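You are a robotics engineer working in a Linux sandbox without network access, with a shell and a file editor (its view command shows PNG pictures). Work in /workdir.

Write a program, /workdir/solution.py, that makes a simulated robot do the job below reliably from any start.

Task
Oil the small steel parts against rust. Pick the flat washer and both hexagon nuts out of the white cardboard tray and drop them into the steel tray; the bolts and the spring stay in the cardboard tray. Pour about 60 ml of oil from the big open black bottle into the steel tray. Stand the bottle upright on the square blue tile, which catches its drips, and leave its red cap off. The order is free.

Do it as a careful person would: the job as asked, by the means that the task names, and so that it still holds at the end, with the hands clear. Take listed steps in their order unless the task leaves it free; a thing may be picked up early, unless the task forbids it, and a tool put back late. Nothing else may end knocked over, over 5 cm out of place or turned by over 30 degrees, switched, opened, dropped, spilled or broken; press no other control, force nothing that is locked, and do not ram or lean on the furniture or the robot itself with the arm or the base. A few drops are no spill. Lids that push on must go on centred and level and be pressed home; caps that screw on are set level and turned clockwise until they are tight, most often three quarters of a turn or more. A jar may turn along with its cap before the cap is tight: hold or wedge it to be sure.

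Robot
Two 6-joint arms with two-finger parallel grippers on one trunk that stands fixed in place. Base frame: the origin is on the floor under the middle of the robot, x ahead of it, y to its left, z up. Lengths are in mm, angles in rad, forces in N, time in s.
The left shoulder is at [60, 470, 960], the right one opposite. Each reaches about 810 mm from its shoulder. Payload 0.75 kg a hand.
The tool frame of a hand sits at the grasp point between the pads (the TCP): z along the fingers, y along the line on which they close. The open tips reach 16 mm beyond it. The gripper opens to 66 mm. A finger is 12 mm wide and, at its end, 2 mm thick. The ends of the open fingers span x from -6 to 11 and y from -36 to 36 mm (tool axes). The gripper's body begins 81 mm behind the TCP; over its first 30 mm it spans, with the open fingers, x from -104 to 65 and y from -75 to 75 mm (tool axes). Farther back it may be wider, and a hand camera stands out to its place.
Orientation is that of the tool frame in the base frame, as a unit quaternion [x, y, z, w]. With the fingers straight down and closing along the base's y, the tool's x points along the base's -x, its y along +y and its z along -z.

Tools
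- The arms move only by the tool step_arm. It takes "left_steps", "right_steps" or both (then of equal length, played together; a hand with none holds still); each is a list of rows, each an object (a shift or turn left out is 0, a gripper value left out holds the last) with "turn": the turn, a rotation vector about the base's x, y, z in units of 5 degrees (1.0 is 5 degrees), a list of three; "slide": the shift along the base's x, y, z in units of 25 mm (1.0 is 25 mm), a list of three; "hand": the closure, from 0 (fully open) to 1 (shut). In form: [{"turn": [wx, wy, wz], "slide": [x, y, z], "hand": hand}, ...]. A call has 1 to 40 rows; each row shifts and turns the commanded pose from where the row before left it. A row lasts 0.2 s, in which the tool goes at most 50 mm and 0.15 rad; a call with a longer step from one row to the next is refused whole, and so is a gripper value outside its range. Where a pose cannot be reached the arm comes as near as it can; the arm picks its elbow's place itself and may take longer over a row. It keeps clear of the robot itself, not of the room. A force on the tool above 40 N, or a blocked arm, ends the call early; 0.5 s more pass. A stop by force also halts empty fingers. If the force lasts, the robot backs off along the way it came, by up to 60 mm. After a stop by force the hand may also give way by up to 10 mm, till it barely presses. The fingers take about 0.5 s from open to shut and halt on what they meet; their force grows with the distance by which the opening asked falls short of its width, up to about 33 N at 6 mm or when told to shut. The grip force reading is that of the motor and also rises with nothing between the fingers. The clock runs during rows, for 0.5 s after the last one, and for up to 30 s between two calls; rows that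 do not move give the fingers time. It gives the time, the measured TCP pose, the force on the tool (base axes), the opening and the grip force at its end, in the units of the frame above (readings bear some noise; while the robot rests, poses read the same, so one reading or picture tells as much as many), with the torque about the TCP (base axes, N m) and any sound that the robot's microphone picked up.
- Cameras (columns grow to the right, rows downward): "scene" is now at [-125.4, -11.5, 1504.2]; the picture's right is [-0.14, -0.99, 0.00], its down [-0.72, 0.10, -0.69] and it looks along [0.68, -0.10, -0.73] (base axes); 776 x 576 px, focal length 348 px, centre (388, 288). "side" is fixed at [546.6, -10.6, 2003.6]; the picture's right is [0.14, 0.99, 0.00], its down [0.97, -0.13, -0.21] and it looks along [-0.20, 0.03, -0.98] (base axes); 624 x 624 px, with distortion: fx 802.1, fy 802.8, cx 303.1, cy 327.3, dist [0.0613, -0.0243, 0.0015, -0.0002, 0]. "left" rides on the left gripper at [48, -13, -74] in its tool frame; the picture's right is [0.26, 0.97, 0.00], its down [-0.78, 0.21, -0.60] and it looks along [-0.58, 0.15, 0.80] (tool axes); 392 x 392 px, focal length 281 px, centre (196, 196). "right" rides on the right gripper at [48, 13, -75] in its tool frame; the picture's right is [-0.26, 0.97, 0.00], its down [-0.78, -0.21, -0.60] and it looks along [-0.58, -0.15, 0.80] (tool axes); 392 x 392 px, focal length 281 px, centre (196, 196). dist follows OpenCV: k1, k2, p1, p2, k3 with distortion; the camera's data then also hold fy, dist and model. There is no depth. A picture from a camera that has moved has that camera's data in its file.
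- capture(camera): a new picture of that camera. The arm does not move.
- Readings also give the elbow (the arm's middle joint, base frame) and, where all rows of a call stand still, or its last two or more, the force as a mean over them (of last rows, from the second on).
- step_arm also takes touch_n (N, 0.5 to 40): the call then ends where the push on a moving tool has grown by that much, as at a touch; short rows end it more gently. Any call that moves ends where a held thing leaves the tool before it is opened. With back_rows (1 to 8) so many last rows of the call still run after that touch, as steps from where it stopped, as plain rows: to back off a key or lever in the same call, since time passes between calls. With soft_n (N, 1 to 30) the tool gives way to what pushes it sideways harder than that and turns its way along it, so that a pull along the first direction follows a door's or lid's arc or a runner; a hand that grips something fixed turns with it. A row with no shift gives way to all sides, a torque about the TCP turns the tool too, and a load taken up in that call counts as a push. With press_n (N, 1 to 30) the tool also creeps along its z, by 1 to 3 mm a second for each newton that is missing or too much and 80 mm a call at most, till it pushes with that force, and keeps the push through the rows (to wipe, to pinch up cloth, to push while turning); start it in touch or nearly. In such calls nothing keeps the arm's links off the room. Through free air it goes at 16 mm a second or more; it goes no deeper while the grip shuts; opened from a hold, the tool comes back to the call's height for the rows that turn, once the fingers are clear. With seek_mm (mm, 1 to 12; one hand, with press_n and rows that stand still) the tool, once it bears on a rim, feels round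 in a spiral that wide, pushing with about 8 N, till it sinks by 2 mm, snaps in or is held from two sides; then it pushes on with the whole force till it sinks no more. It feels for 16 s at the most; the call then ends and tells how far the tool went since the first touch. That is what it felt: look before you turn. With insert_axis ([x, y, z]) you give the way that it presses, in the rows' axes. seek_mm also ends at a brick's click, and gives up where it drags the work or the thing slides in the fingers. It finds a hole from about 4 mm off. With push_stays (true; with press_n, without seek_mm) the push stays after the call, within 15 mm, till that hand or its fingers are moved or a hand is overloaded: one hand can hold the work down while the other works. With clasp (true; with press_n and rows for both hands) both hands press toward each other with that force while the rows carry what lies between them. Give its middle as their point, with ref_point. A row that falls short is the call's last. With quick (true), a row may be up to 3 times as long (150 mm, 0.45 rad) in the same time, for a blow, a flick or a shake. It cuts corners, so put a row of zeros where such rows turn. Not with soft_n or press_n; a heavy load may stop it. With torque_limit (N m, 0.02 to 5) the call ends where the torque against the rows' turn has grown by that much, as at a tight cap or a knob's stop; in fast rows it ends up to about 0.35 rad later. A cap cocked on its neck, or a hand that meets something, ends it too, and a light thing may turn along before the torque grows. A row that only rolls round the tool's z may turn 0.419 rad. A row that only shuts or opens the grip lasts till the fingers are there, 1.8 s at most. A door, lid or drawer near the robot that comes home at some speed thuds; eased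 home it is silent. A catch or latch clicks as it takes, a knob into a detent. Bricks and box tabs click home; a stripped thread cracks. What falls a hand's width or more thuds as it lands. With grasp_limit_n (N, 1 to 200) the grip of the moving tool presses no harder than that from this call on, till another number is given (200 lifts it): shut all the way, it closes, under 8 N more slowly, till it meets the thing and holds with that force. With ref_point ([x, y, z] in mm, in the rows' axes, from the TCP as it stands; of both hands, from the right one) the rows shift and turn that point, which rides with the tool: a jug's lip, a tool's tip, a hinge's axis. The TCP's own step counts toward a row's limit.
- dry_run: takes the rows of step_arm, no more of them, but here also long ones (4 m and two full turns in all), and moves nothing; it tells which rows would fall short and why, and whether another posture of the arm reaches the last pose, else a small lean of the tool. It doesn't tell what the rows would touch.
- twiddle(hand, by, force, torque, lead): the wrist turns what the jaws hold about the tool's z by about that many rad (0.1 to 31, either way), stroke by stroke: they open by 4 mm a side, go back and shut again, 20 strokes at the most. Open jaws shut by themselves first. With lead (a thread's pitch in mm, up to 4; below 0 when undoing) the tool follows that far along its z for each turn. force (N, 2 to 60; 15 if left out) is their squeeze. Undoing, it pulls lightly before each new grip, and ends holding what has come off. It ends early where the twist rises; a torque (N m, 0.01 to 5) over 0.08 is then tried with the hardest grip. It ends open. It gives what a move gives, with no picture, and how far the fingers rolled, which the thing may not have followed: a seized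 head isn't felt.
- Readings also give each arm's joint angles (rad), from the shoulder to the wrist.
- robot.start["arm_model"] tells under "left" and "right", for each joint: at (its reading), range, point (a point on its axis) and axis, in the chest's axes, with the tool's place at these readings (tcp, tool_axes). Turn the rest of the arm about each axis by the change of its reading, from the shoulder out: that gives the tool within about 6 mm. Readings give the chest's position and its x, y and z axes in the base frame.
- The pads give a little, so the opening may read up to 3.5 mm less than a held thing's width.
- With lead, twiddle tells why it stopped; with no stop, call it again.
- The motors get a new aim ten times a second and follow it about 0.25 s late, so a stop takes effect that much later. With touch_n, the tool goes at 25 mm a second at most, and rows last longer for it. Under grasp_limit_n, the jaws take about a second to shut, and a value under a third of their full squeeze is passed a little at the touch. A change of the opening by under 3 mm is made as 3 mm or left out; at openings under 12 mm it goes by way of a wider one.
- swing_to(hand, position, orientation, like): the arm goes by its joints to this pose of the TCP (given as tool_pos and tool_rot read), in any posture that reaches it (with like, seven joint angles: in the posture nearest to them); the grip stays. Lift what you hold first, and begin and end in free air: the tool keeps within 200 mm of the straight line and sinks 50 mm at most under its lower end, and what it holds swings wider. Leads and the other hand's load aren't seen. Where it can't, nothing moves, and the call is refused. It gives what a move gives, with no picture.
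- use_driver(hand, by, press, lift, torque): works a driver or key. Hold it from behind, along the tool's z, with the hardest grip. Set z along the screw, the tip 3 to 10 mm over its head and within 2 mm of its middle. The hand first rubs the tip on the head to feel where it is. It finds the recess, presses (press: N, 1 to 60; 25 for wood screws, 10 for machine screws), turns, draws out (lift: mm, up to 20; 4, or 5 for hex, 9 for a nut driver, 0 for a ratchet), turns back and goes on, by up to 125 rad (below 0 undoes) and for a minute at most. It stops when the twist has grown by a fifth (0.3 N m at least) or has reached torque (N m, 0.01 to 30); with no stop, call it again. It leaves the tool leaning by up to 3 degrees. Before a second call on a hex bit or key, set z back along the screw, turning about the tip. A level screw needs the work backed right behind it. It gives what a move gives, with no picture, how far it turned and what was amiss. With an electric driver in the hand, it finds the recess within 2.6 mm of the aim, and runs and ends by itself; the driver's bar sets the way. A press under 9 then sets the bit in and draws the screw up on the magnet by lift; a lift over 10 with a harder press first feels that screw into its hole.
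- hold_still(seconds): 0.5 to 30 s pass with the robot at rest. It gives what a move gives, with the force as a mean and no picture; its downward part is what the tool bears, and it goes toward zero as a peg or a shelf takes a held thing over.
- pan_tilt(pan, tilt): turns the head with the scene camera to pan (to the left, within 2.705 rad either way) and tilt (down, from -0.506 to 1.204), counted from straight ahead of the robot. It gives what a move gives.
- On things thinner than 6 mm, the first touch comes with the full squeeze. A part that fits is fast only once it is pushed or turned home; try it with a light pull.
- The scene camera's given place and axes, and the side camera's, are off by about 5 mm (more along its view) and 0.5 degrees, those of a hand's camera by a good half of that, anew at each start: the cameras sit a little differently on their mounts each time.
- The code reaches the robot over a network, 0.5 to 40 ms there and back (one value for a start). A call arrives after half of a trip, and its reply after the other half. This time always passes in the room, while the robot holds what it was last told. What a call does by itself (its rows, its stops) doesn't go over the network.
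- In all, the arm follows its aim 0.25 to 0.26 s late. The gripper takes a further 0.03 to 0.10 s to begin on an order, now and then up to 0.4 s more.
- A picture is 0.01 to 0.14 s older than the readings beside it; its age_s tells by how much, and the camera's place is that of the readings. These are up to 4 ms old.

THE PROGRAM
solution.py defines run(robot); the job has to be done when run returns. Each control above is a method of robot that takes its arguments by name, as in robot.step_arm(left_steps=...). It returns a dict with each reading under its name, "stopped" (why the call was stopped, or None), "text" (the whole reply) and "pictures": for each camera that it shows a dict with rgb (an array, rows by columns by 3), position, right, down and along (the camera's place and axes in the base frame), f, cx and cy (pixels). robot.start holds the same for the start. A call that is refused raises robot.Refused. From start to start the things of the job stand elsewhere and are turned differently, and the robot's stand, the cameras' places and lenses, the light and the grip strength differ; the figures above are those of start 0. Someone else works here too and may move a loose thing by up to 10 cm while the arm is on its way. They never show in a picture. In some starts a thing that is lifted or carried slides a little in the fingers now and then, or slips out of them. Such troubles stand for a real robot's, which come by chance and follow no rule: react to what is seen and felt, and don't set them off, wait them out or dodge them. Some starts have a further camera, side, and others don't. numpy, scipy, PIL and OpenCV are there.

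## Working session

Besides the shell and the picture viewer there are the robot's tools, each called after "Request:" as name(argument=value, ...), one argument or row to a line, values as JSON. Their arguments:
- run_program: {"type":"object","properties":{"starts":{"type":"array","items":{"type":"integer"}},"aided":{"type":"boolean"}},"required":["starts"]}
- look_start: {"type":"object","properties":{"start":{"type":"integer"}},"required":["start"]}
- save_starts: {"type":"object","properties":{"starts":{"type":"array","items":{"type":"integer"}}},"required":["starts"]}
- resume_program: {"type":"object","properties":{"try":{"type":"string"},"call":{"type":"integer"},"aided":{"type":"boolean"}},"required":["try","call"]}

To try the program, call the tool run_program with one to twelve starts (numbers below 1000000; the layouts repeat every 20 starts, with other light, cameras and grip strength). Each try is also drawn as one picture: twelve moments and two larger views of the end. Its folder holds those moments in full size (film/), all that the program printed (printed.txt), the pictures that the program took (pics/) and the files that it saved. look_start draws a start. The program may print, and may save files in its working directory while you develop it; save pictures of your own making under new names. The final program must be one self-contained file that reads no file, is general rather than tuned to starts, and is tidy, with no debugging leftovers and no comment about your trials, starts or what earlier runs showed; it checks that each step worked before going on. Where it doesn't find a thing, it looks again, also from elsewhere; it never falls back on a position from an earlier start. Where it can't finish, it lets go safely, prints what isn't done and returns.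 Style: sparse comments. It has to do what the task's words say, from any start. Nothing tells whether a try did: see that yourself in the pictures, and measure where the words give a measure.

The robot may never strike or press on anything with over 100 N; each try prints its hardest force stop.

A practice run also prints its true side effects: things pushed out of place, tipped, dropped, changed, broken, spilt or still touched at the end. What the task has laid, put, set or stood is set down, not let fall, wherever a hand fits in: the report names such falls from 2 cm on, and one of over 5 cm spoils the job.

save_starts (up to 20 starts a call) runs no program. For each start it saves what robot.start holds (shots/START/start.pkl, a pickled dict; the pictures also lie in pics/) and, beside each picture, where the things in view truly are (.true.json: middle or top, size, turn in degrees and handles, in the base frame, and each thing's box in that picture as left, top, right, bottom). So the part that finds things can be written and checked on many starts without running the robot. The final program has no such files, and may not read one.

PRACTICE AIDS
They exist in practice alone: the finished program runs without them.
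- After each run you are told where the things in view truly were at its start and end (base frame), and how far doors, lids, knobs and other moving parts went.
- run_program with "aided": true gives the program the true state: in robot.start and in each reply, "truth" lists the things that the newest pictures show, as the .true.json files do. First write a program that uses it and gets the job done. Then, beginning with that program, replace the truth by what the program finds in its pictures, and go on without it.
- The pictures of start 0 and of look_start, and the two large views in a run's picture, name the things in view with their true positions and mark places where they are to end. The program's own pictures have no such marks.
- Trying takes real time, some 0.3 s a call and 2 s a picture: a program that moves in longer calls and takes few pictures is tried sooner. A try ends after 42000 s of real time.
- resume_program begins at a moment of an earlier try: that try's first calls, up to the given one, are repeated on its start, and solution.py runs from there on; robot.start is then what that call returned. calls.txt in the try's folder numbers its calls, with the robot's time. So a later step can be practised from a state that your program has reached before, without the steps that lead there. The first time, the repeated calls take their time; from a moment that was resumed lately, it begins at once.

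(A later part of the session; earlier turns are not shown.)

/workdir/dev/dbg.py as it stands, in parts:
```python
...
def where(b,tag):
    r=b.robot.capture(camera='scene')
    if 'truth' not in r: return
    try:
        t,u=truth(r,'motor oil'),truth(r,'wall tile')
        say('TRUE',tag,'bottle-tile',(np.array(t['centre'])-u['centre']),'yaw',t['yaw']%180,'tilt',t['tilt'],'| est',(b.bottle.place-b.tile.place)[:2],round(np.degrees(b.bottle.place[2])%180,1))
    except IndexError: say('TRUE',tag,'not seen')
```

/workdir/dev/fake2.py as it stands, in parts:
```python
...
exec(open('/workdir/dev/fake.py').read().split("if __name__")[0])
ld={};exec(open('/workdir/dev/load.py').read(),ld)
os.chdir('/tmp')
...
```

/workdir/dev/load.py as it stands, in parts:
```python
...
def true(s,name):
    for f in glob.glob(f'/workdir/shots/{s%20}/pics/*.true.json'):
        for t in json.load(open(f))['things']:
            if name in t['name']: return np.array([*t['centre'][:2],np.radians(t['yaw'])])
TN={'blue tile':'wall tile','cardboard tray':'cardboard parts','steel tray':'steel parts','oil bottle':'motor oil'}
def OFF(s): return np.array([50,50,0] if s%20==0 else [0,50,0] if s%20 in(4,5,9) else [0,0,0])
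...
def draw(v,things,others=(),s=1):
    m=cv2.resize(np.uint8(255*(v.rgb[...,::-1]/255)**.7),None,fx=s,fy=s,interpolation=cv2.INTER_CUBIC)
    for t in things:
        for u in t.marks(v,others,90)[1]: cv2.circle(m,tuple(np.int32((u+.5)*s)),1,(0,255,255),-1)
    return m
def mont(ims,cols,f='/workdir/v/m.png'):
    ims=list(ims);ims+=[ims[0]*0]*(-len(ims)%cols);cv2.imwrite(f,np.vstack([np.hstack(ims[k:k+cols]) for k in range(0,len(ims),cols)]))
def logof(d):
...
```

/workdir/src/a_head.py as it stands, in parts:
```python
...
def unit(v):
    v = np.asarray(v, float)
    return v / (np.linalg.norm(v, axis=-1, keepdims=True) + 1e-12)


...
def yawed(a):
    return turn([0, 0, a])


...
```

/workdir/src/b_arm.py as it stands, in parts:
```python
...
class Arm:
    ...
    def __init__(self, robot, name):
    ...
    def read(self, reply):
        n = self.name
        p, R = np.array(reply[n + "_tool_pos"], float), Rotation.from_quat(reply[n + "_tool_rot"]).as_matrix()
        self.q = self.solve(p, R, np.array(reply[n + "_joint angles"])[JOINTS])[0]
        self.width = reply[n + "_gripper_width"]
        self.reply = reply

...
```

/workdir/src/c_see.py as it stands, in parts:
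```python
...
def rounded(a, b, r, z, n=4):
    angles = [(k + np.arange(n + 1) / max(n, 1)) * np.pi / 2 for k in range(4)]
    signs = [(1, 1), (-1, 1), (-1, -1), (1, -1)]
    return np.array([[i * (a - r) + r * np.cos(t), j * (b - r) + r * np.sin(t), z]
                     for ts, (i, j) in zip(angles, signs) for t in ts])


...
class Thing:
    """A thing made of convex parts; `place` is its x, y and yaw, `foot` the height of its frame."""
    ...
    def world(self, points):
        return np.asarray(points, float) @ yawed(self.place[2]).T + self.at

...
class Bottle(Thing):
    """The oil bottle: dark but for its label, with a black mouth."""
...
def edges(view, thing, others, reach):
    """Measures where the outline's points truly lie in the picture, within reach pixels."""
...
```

View /workdir/runs/016_start3/film.png

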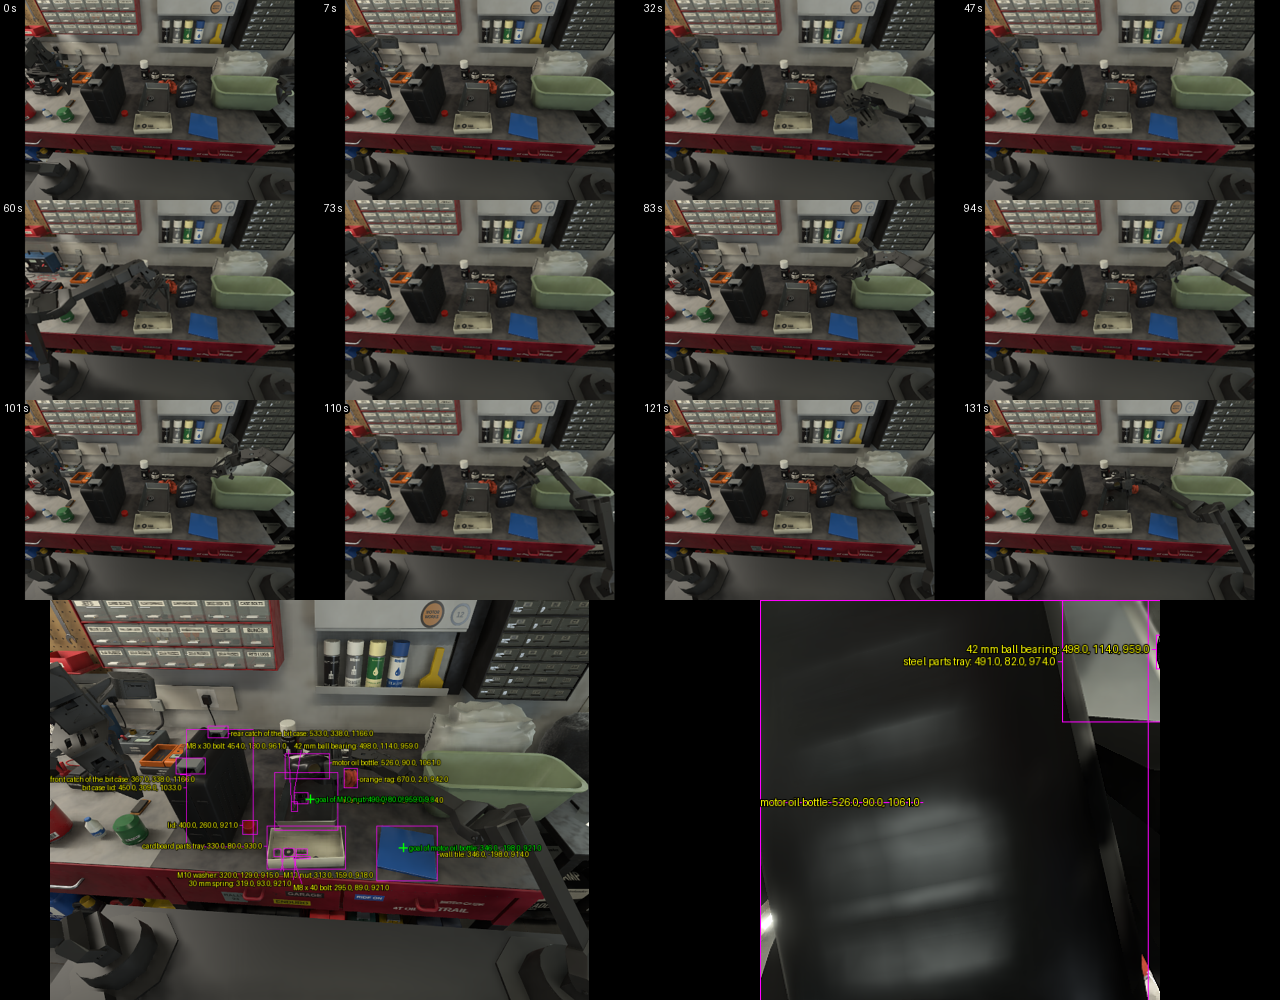

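```bash
cd /workdir; python3 - <<'E'
exec(open('/workdir/dev/load.py').read())
ims=[]
for s in(0,2):
    A,T,V,L=logof(f'016_start{s}')
    for v in V:
        if v.tag in('neck','side') and v.cam=='right':
            T[3].place[:]=v.places[3];T[3].foot=918 if (s==0 and v.tag=='side') else 910
            m=draw(v,[T[3]]);cv2.putText(m,f'{s} {v.tag} {v.clock:.0f}',(3,14),0,.5,(0,255,255));ims.append(m)
mont(ims,4)
E
```

```text
(no output)
```

View /workdir/v/m.png

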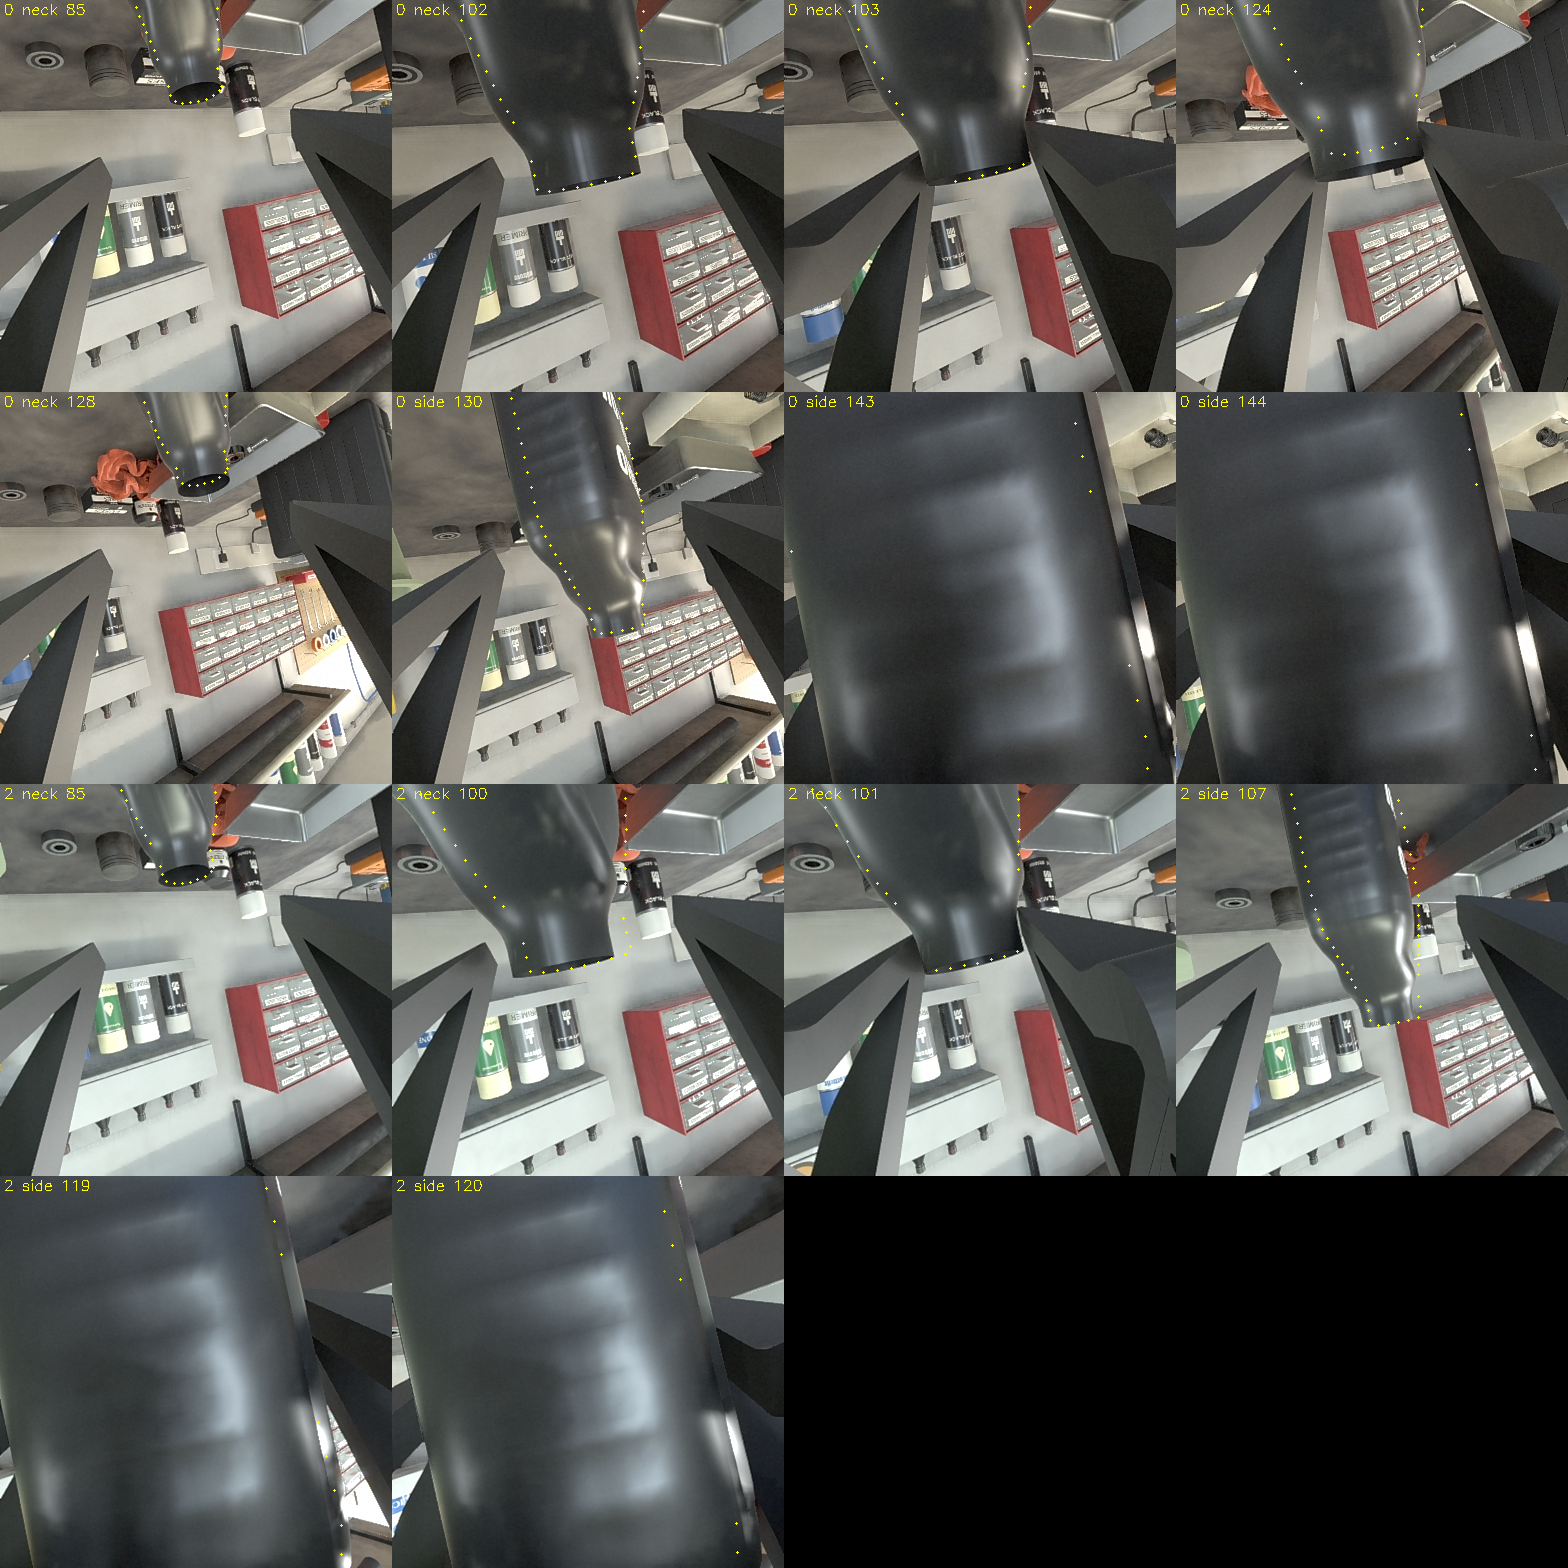

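```bash
cd /workdir; cat > dev/t11.py <<'E'
exec(open('/workdir/dev/load.py').read())
RINGS=np.array([(50,23,12,0),(58,27,16,6),(58,27,16,140),(53,26,15,153),(41,24,14,169),(27.5,21,13,184),(18,18,17,191),(17,17,17,190),(17,17,17,209.5)],float)
def parts(R): return [np.vstack([rounded(*r) for r in R[:7]]),np.vstack([rounded(R[7,0],R[7,0],R[7,0],z,6) for z in R[7:,3]])]
data=[]
for run,s in [('016',0),('016',2),('016',3),('015',1),('015',5),('015',6),('011',4),('011',8)]:
    A,T,V,L=logof(f'{run}_start{s}')
    tp=true(s,'motor oil')+np.r_[(T[0].place-true(s,'wall tile'))[:2],0]
    vs=[v for v in V if v.cam!='scene' and v.tag=='']
    if run=='016':
        nv=[v for v in V if v.tag=='neck' and v.cam=='right'];vs+=nv[:2]
        if s!=0: vs+=[v for v in V if v.tag=='side' and v.cam=='right'][:1]
    data.append((s,T,vs,tp.copy(),tp))
R=RINGS.copy()
for it,reach in enumerate((5,4,3,3)):
    bt=Bottle();Thing.__init__(bt,'oil bottle',parts(R),'dark',np.pi);M=[]
    for k,(s,T,vs,pl,tp) in enumerate(data):
        bt.place[:]=pl
        for v in vs:
            rr=reach*(2 if np.linalg.norm(v.eye-bt.at-[0,0,200])<130 else 1)
            try: _,_,pts,uv,out=edges(v,bt,T[:3],rr)
            except Exception: continue
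            if len(pts)<8: continue
            ray=np.c_[(uv-v.centre)/v.f,np.ones(len(uv))];tan=np.c_[-out[:,1],out[:,0],np.zeros(len(uv))]
            n=unit(np.cross(tan,ray));n*=np.sign((n[:,:2]*out).sum(1))[:,None];n=n@v.axes
            neck=(pts[:,2]>189.9)&(np.hypot(pts[:,0],pts[:,1])<R[7,0]+.1)
            M.append((k,v.eye,n,neck,v.f/np.linalg.norm(bt.world(pts)-v.eye,axis=1)))
    def res(x):
        Rr=x[:36].reshape(9,4);P=parts(Rr);o=[]
        for k,eye,n,neck,sc in M:
            pl=x[36+3*k:39+3*k];W=[p@yawed(pl[2]).T+[pl[0],pl[1],910]-eye for p in P]
            o.append(np.where(neck,(n@W[1].T).max(1),(n@W[0].T).max(1))*np.minimum(sc,2))
        e=np.concatenate(o);res.e=e
        return np.r_[np.sign(e)*np.sqrt(np.log1p((e/.7)**2)),(Rr-RINGS).ravel()/2.5,np.concatenate([(x[36+3*k:39+3*k]-d[4])/[1.5,1.5,.005] for k,d in enumerate(data)])]
    x=least_squares(res,np.r_[R.ravel(),np.concatenate([d[3] for d in data])],x_scale=np.r_[np.ones(36),np.tile([1,1,.01],len(data))],max_nfev=15).x
    R=x[:36].reshape(9,4);res(x)
    for k,d in enumerate(data): d[3][:]=x[36+3*k:39+3*k]
    print(len(res.e),np.median(abs(res.e)).round(2),[(d[3]-d[4])[:2].round(1).tolist() for d in data])
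print(R.round(1))
ims=[];bt=Bottle();Thing.__init__(bt,'oil bottle',parts(R),'dark',np.pi)
for s,T,vs,pl,tp in data[:3]:
    bt.place[:]=pl;ims+=[draw(v,[bt],T[:3]) for v in [vs[0]]+vs[-3:]]
mont(ims,4)
E
python3 dev/t11.py
```

```text
5221 0.38 [[3.4, -1.1], [1.8, -1.3], [0.1, -0.0], [0.6, -0.1], [0.4, -0.5], [0.5, -0.0], [-0.0, 2.1], [0.2, 1.5]]
5346 0.36 [[3.8, -1.2], [2.2, -1.6], [0.2, -0.0], [0.9, -0.1], [0.5, -0.6], [0.6, -0.0], [0.0, 2.4], [0.2, 1.6]]
5210 0.38 [[3.9, -1.1], [2.2, -1.7], [0.2, -0.1], [0.9, -0.1], [0.5, -0.7], [0.5, 0.0], [-0.1, 2.4], [0.2, 1.7]]
5180 0.39 [[3.9, -1.1], [2.2, -1.7], [0.2, -0.1], [0.9, -0.0], [0.5, -0.7], [0.4, 0.0], [-0.1, 2.3], [0.1, 1.7]]
[[ 46.8  26.7  16.6   1.3]
 [ 56.6  24.   14.4   2.3]
 [ 58.6  26.2  13.5 138.1]
 [ 55.6  24.2  14.  152.1]
 [ 41.3  23.1  14.2 169.1]
 [ 26.4  20.2  13.1 182.7]
 [ 17.4  18.8  14.  192.4]
 [ 16.8  17.   17.  190.5]
 [ 17.   17.   17.  210.1]]
```

View /workdir/v/m.png

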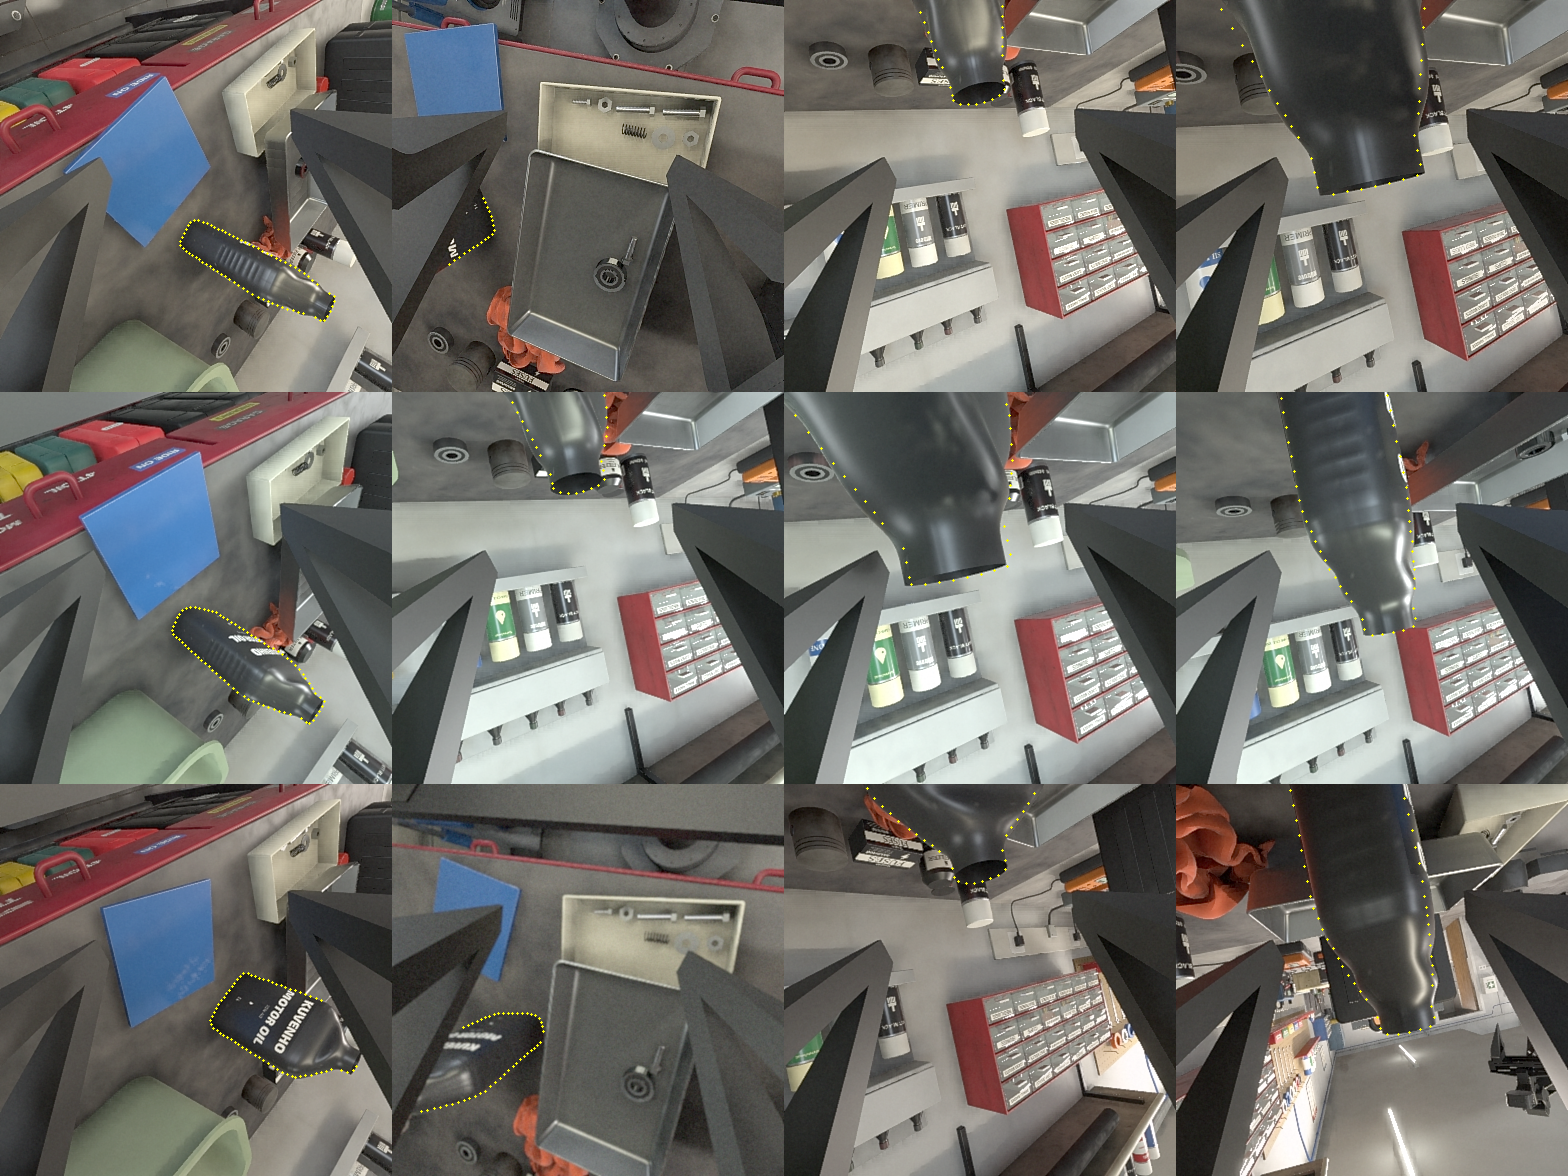

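```bash
cd /workdir && ls && ls src dev runs
```

```text
dev
pics
runs
shots
solution.py
src
start0
summ.py
v
dev:
a1.py
a2.py
a3.py
a4.py
a5.py
b1.py
botviews.pkl
cal.pkl
dbg.py
e1.py
e10.py
e2.py
e3.py
e4.py
e5.py
e6.py
e7.py
e8.py
e9.py
edge.py
f1.py
f2.py
fake.py
fake2.py
feas.py
full14.pkl
full2.pkl
full7.pkl
k1.py
k2.py
kin.py
load.py
mk.sh
mont.py
ov.py
p1.py
p2.py
s1.py
sh.py
t1.py
t10.py
t11.py
t2.py
t3.py
t4.py
t5.py
t6.py
t7.py
t8.py
t9.py
xlib.py

runs:
002_start1
003_start2
004_start2
005_start14
005_start2
005_start7
006_start2
007_start2
008_start2
009_start2
011_start0
011_start3
011_start4
011_start8
012_start0
012_start3
013_start0
013_start3
014_start0
015_start1
015_start3
015_start5
015_start6
016_start0
016_start2
016_start3

src:
a_head.py
b_arm.py
c_see.py
d_parts.py
f_job.py
```

```bash
cd /workdir && cat src/a_head.py src/b_arm.py
```

```text
"""Oil the small steel parts: nuts and washer into the steel tray, 60 ml of oil over them, bottle onto the tile."""
import itertools

import cv2
import numpy as np
from scipy.ndimage import gaussian_filter1d, map_coordinates
from scipy.optimize import least_squares
from scipy.spatial import ConvexHull
from scipy.spatial.transform import Rotation

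BENCH = 910.0
UP = np.array([0.0, 0.0, 1.0])
JOINTS = [0, 1, 3, 4, 5, 6]


class Trouble(Exception):
    pass


def unit(v):
    v = np.asarray(v, float)
    return v / (np.linalg.norm(v, axis=-1, keepdims=True) + 1e-12)


def turn(v):
    a = np.sqrt(v[0] ** 2 + v[1] ** 2 + v[2] ** 2)
    if a < 1e-12:
        return np.eye(3)
    k = np.array([[0, -v[2], v[1]], [v[2], 0, -v[0]], [-v[1], v[0], 0]]) / a
    return np.eye(3) + np.sin(a) * k + (1 - np.cos(a)) * k @ k


def rotvec(R):
    return Rotation.from_matrix(R).as_rotvec()


def yawed(a):
    return turn([0, 0, a])


def heading(a):
    return np.array([np.cos(a), np.sin(a), 0.0])


def bearing(v):
    return np.arctan2(v[1], v[0])


def frame(z, x_hint):
    z = unit(z)
    x = unit(x_hint - z * (np.asarray(x_hint) @ z))
    return np.column_stack([x, np.cross(z, x), z])


def wrap(a, period=2 * np.pi):
    return (a + period / 2) % period - period / 2


# ---------------------------------------------------------------- arms

class Arm:
    """One arm. `q` are the motor readings; `pose` gives where the fingers truly are, by the calibration `cal`."""

    def __init__(self, robot, name):
        self.robot, self.name = robot, name
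        start = robot.start
        model = start["arm_model"][name]
        axes, origin = np.array(start["chest axes"], float).T, np.array(start["chest position"], float)
        self.at = np.array(model["at"])[JOINTS]
        self.range = np.array(model["range"])[JOINTS]
        self.points = np.array(model["point"])[JOINTS] @ axes.T + origin
        self.axes = unit(np.array(model["axis"])[JOINTS] @ axes.T)
        self.tcp = axes @ np.array(model["tcp"]) + origin
        self.tool = Rotation.from_matrix(axes @ np.array(model["tool_axes"]).T).as_matrix()
        self.shoulder = self.points[1]
        picture = start["pictures"][name]
        self.mount = self.tool.T @ (np.array(picture["position"]) - self.tcp)
        self.mount_axes = picture_axes(picture) @ self.tool
        self.cal = np.zeros(12)           # joint offsets, then shift and turn of the hand
        self.load = 0.0
        self.q = self.at.copy()
        self.read(start)
        self.side = np.zeros(6)           # where each joint stands in its friction band
        self.bias = np.array([0, -0.012, -0.006, 0, 0, 0])
        self.aim = self.q + self.bias
        self.goal = self.q.copy()

    def chain(self, q):
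        R, t, points, axes = np.eye(3), np.zeros(3), [], []
        for p, a, d in zip(self.points, self.axes, q - self.at):
            points.append(R @ p + t)
            axes.append(R @ a)
            Q = turn(a * d)
            t, R = t + R @ (p - Q @ p), R @ Q
        return R @ self.tcp + t, R @ self.tool, np.array(points), np.array(axes)

    def solve(self, p, R, q):
        for _ in range(40):
            p0, R0, points, axes = self.chain(q)
            error = np.r_[p - p0, 200 * rotvec(R @ R0.T)]
            if np.abs(error).max() < 0.01:
                break
            J = np.vstack([np.cross(axes, p0 - points).T, 200 * axes.T])
            step = np.linalg.solve(J.T @ J + 4 * np.eye(6), J.T @ error)
            q = np.clip(q + step / max(1, np.abs(step).max() / 0.4), self.range[:, 0], self.range[:, 1])
        return q, np.abs(error).max()

    def pose(self, q=None):
        p, R = self.chain((self.q if q is None else q) + self.cal[:6])[:2]
        return p + R @ self.cal[6:9], R @ turn(self.cal[9:])

    def camera(self, q):
        p, R = self.pose(q)
        return p + R @ self.mount, self.mount_axes @ R.T

    def joints_for(self, p, R, seed=None):
        seed = self.goal if seed is None else seed
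        R = R @ turn(-self.cal[9:])
        q, error = self.solve(p - R @ self.cal[6:9], R, seed + self.cal[:6])
        q = q - self.cal[:6]
        inside = (q > self.range[:, 0] + 0.04).all() and (q < self.range[:, 1] - 0.04).all()
        return q if error < 0.3 and inside and q[2] > 0.33 and q[4] > 0.2 else None

    def posture(self, p, R):
        """Joints for a pose that may lie far from the present one."""
        for roll in 0, -2, 2:
            q = self.joints_for(p, R, np.array([self.goal[0], 0.2, 1.4, 0, 1.3, roll]))
            if q is not None:
                return q

    def looking(self, eye, target, facing):
        """The pose with the camera at eye and the target above the fingers in its picture; the tool's x points to facing."""
        sight = unit(self.mount_axes[2] + [0.17, 0, 0.1])
        R = frame(np.subtract(target, eye), heading(facing)) @ frame(sight, [1, 0, 0]).T
        return eye - R @ self.mount, R

    def read(self, reply):
        n = self.name
        p, R = np.array(reply[n + "_tool_pos"], float), Rotation.from_quat(reply[n + "_tool_rot"]).as_matrix()
        self.q = self.solve(p, R, np.array(reply[n + "_joint angles"])[JOINTS])[0]
        self.width = reply[n + "_gripper_width"]
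        self.reply = reply

    def band(self, q):
        p, _, points, _ = self.chain(q)
        reach = np.linalg.norm((points[4] - self.shoulder)[:2])
        extra = self.load * np.linalg.norm((p - self.shoulder)[:2]) / 1000
        return np.array([3, 5 + reach / 38 + 1.4 * extra, 8 + 1.2 * extra, 5 + 0.5 * extra, 4.5 + 0.5 * extra, 3]) / 1000

    def play(self, path, hand=None, rest=0, lead=2.0, **options):
        """Runs through the joint positions in `path`, one a row, leading each joint by its friction, `lead` bands a row at most."""
        last, before, side = self.q, self.q, self.side.copy()
        rows, aim = [], self.aim
        for q in path:
            moving = np.abs(q - last) > 0.0012
            side = np.clip(side + moving * lead * np.sign(q - last), -1, 1)
            last = np.where(moving, q, last)
            aim, old = last + self.bias + side * self.band(q), aim
            rows += self.rows(old, aim)
        if not rows:
            rows = [{}]
        if hand is not None:
            rows[0]["hand"] = float(np.clip(1 - hand / 66, 0, 1))
        rows += [{} for _ in range(rest)]
        for i in range(0, len(rows), 40):
            self.read(self.robot.step_arm(**{self.name + "_steps": rows[i:i + 40]}, **options))
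            if self.reply["stopped"]:
                self.aim, self.goal, self.side = self.q + self.bias, self.q.copy(), np.zeros(6)
                return False
        band = self.band(self.q)
        moved = (np.abs(self.q - before) > 0.002) & (np.abs(last - before) > 0.002)
        stand = (aim - self.q - self.bias) / band
        self.side = np.where(moved & (np.abs(side) == 1), side, np.clip(stand, -1, 1))
        self.bias = aim - self.q - self.side * band
        self.aim = aim
        if len(path):
            self.goal = path[-1]
        return True

    def follow(self, path, hand=None, rest=0):
        """A move through free air, where nothing should stop the arm."""
        if not self.play(path, hand, rest):
            raise Trouble(f"the {self.name} arm was stopped: {self.reply['stopped']}")

    def rows(self, q0, q1):
        (p0, R0), (p1, R1) = self.chain(q0)[:2], self.chain(q1)[:2]
        slide, spin = p1 - p0, rotvec(R1 @ R0.T)
        n = int(max(np.linalg.norm(slide) / 48, np.linalg.norm(spin) / 0.145)) + 1
        return [{"slide": (slide / 25 / n).tolist(), "turn": (np.degrees(spin) / 5 / n).tolist()} for _ in range(n)]

    def line(self, p, R, step=25, q=None):
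        q = self.goal if q is None else q
        p0, R0 = self.pose(q)
        spin = rotvec(R @ R0.T)
        n = int(max(np.linalg.norm(p - p0), 250 * np.linalg.norm(spin)) / step) + 1
        path = []
        for t in np.arange(1, n + 1) / n:
            q = self.joints_for(p0 + t * (p - p0), turn(t * spin) @ R0, q)
            if q is None:
                raise Trouble(f"the {self.name} arm cannot reach {np.round(p)}")
            path.append(q)
        return path

    def swing(self, q1, q=None, step=28):
        q = self.goal if q is None else q
        n = int(np.abs((q1 - q) * [600, 550, 450, 280, 280, 240]).max() / step) + 1
        return [q + t * (q1 - q) for t in np.arange(1, n + 1) / n]

    def creep(self, p, R):
        """A short step that makes up part of the last one's error; returns how far the tool is then from p."""
        q = self.line(p, R, 1000)[-1]
        if not self.play([q - 0.4 * (self.goal - self.q)], rest=1, lead=0.4):
            raise Trouble(f"the {self.name} arm was stopped: {self.reply['stopped']}")
        self.goal = q
        return self.pose()[0] - p

    def sink(self, pose_at, distances, limit):
        """Creeps through pose_at(distance) until the support passes limit; returns the height left and the most support felt."""
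        most = -np.inf
        for distance in distances:
            for _ in range(3):
                late = self.creep(*pose_at(distance))[2]
                note(self,f'd{distance}')
                most = max(most, self.support())
                if most > limit:
                    return distance + late, most
                if late < 1.5:
                    break
        return distance + late, most

    def support(self):
        """The upward force on the tool by the elbow's torque, whose friction is steady while the tool sinks."""
        p, _, points, axes = self.chain(self.q)
        lever = np.cross(axes[2], p - points[2])
        return (lever @ self.reply[self.name + "_force"] + 1000 * axes[2] @ self.reply[self.name + "_torque"]) / lever[2]

    def grip(self, opening, **options):
        self.play([], hand=opening, rest=2, **options)
        return self.width


def picture_axes(picture):
    return Rotation.from_matrix(np.array([picture["right"], picture["down"], picture["along"]], float)).as_matrix()
```

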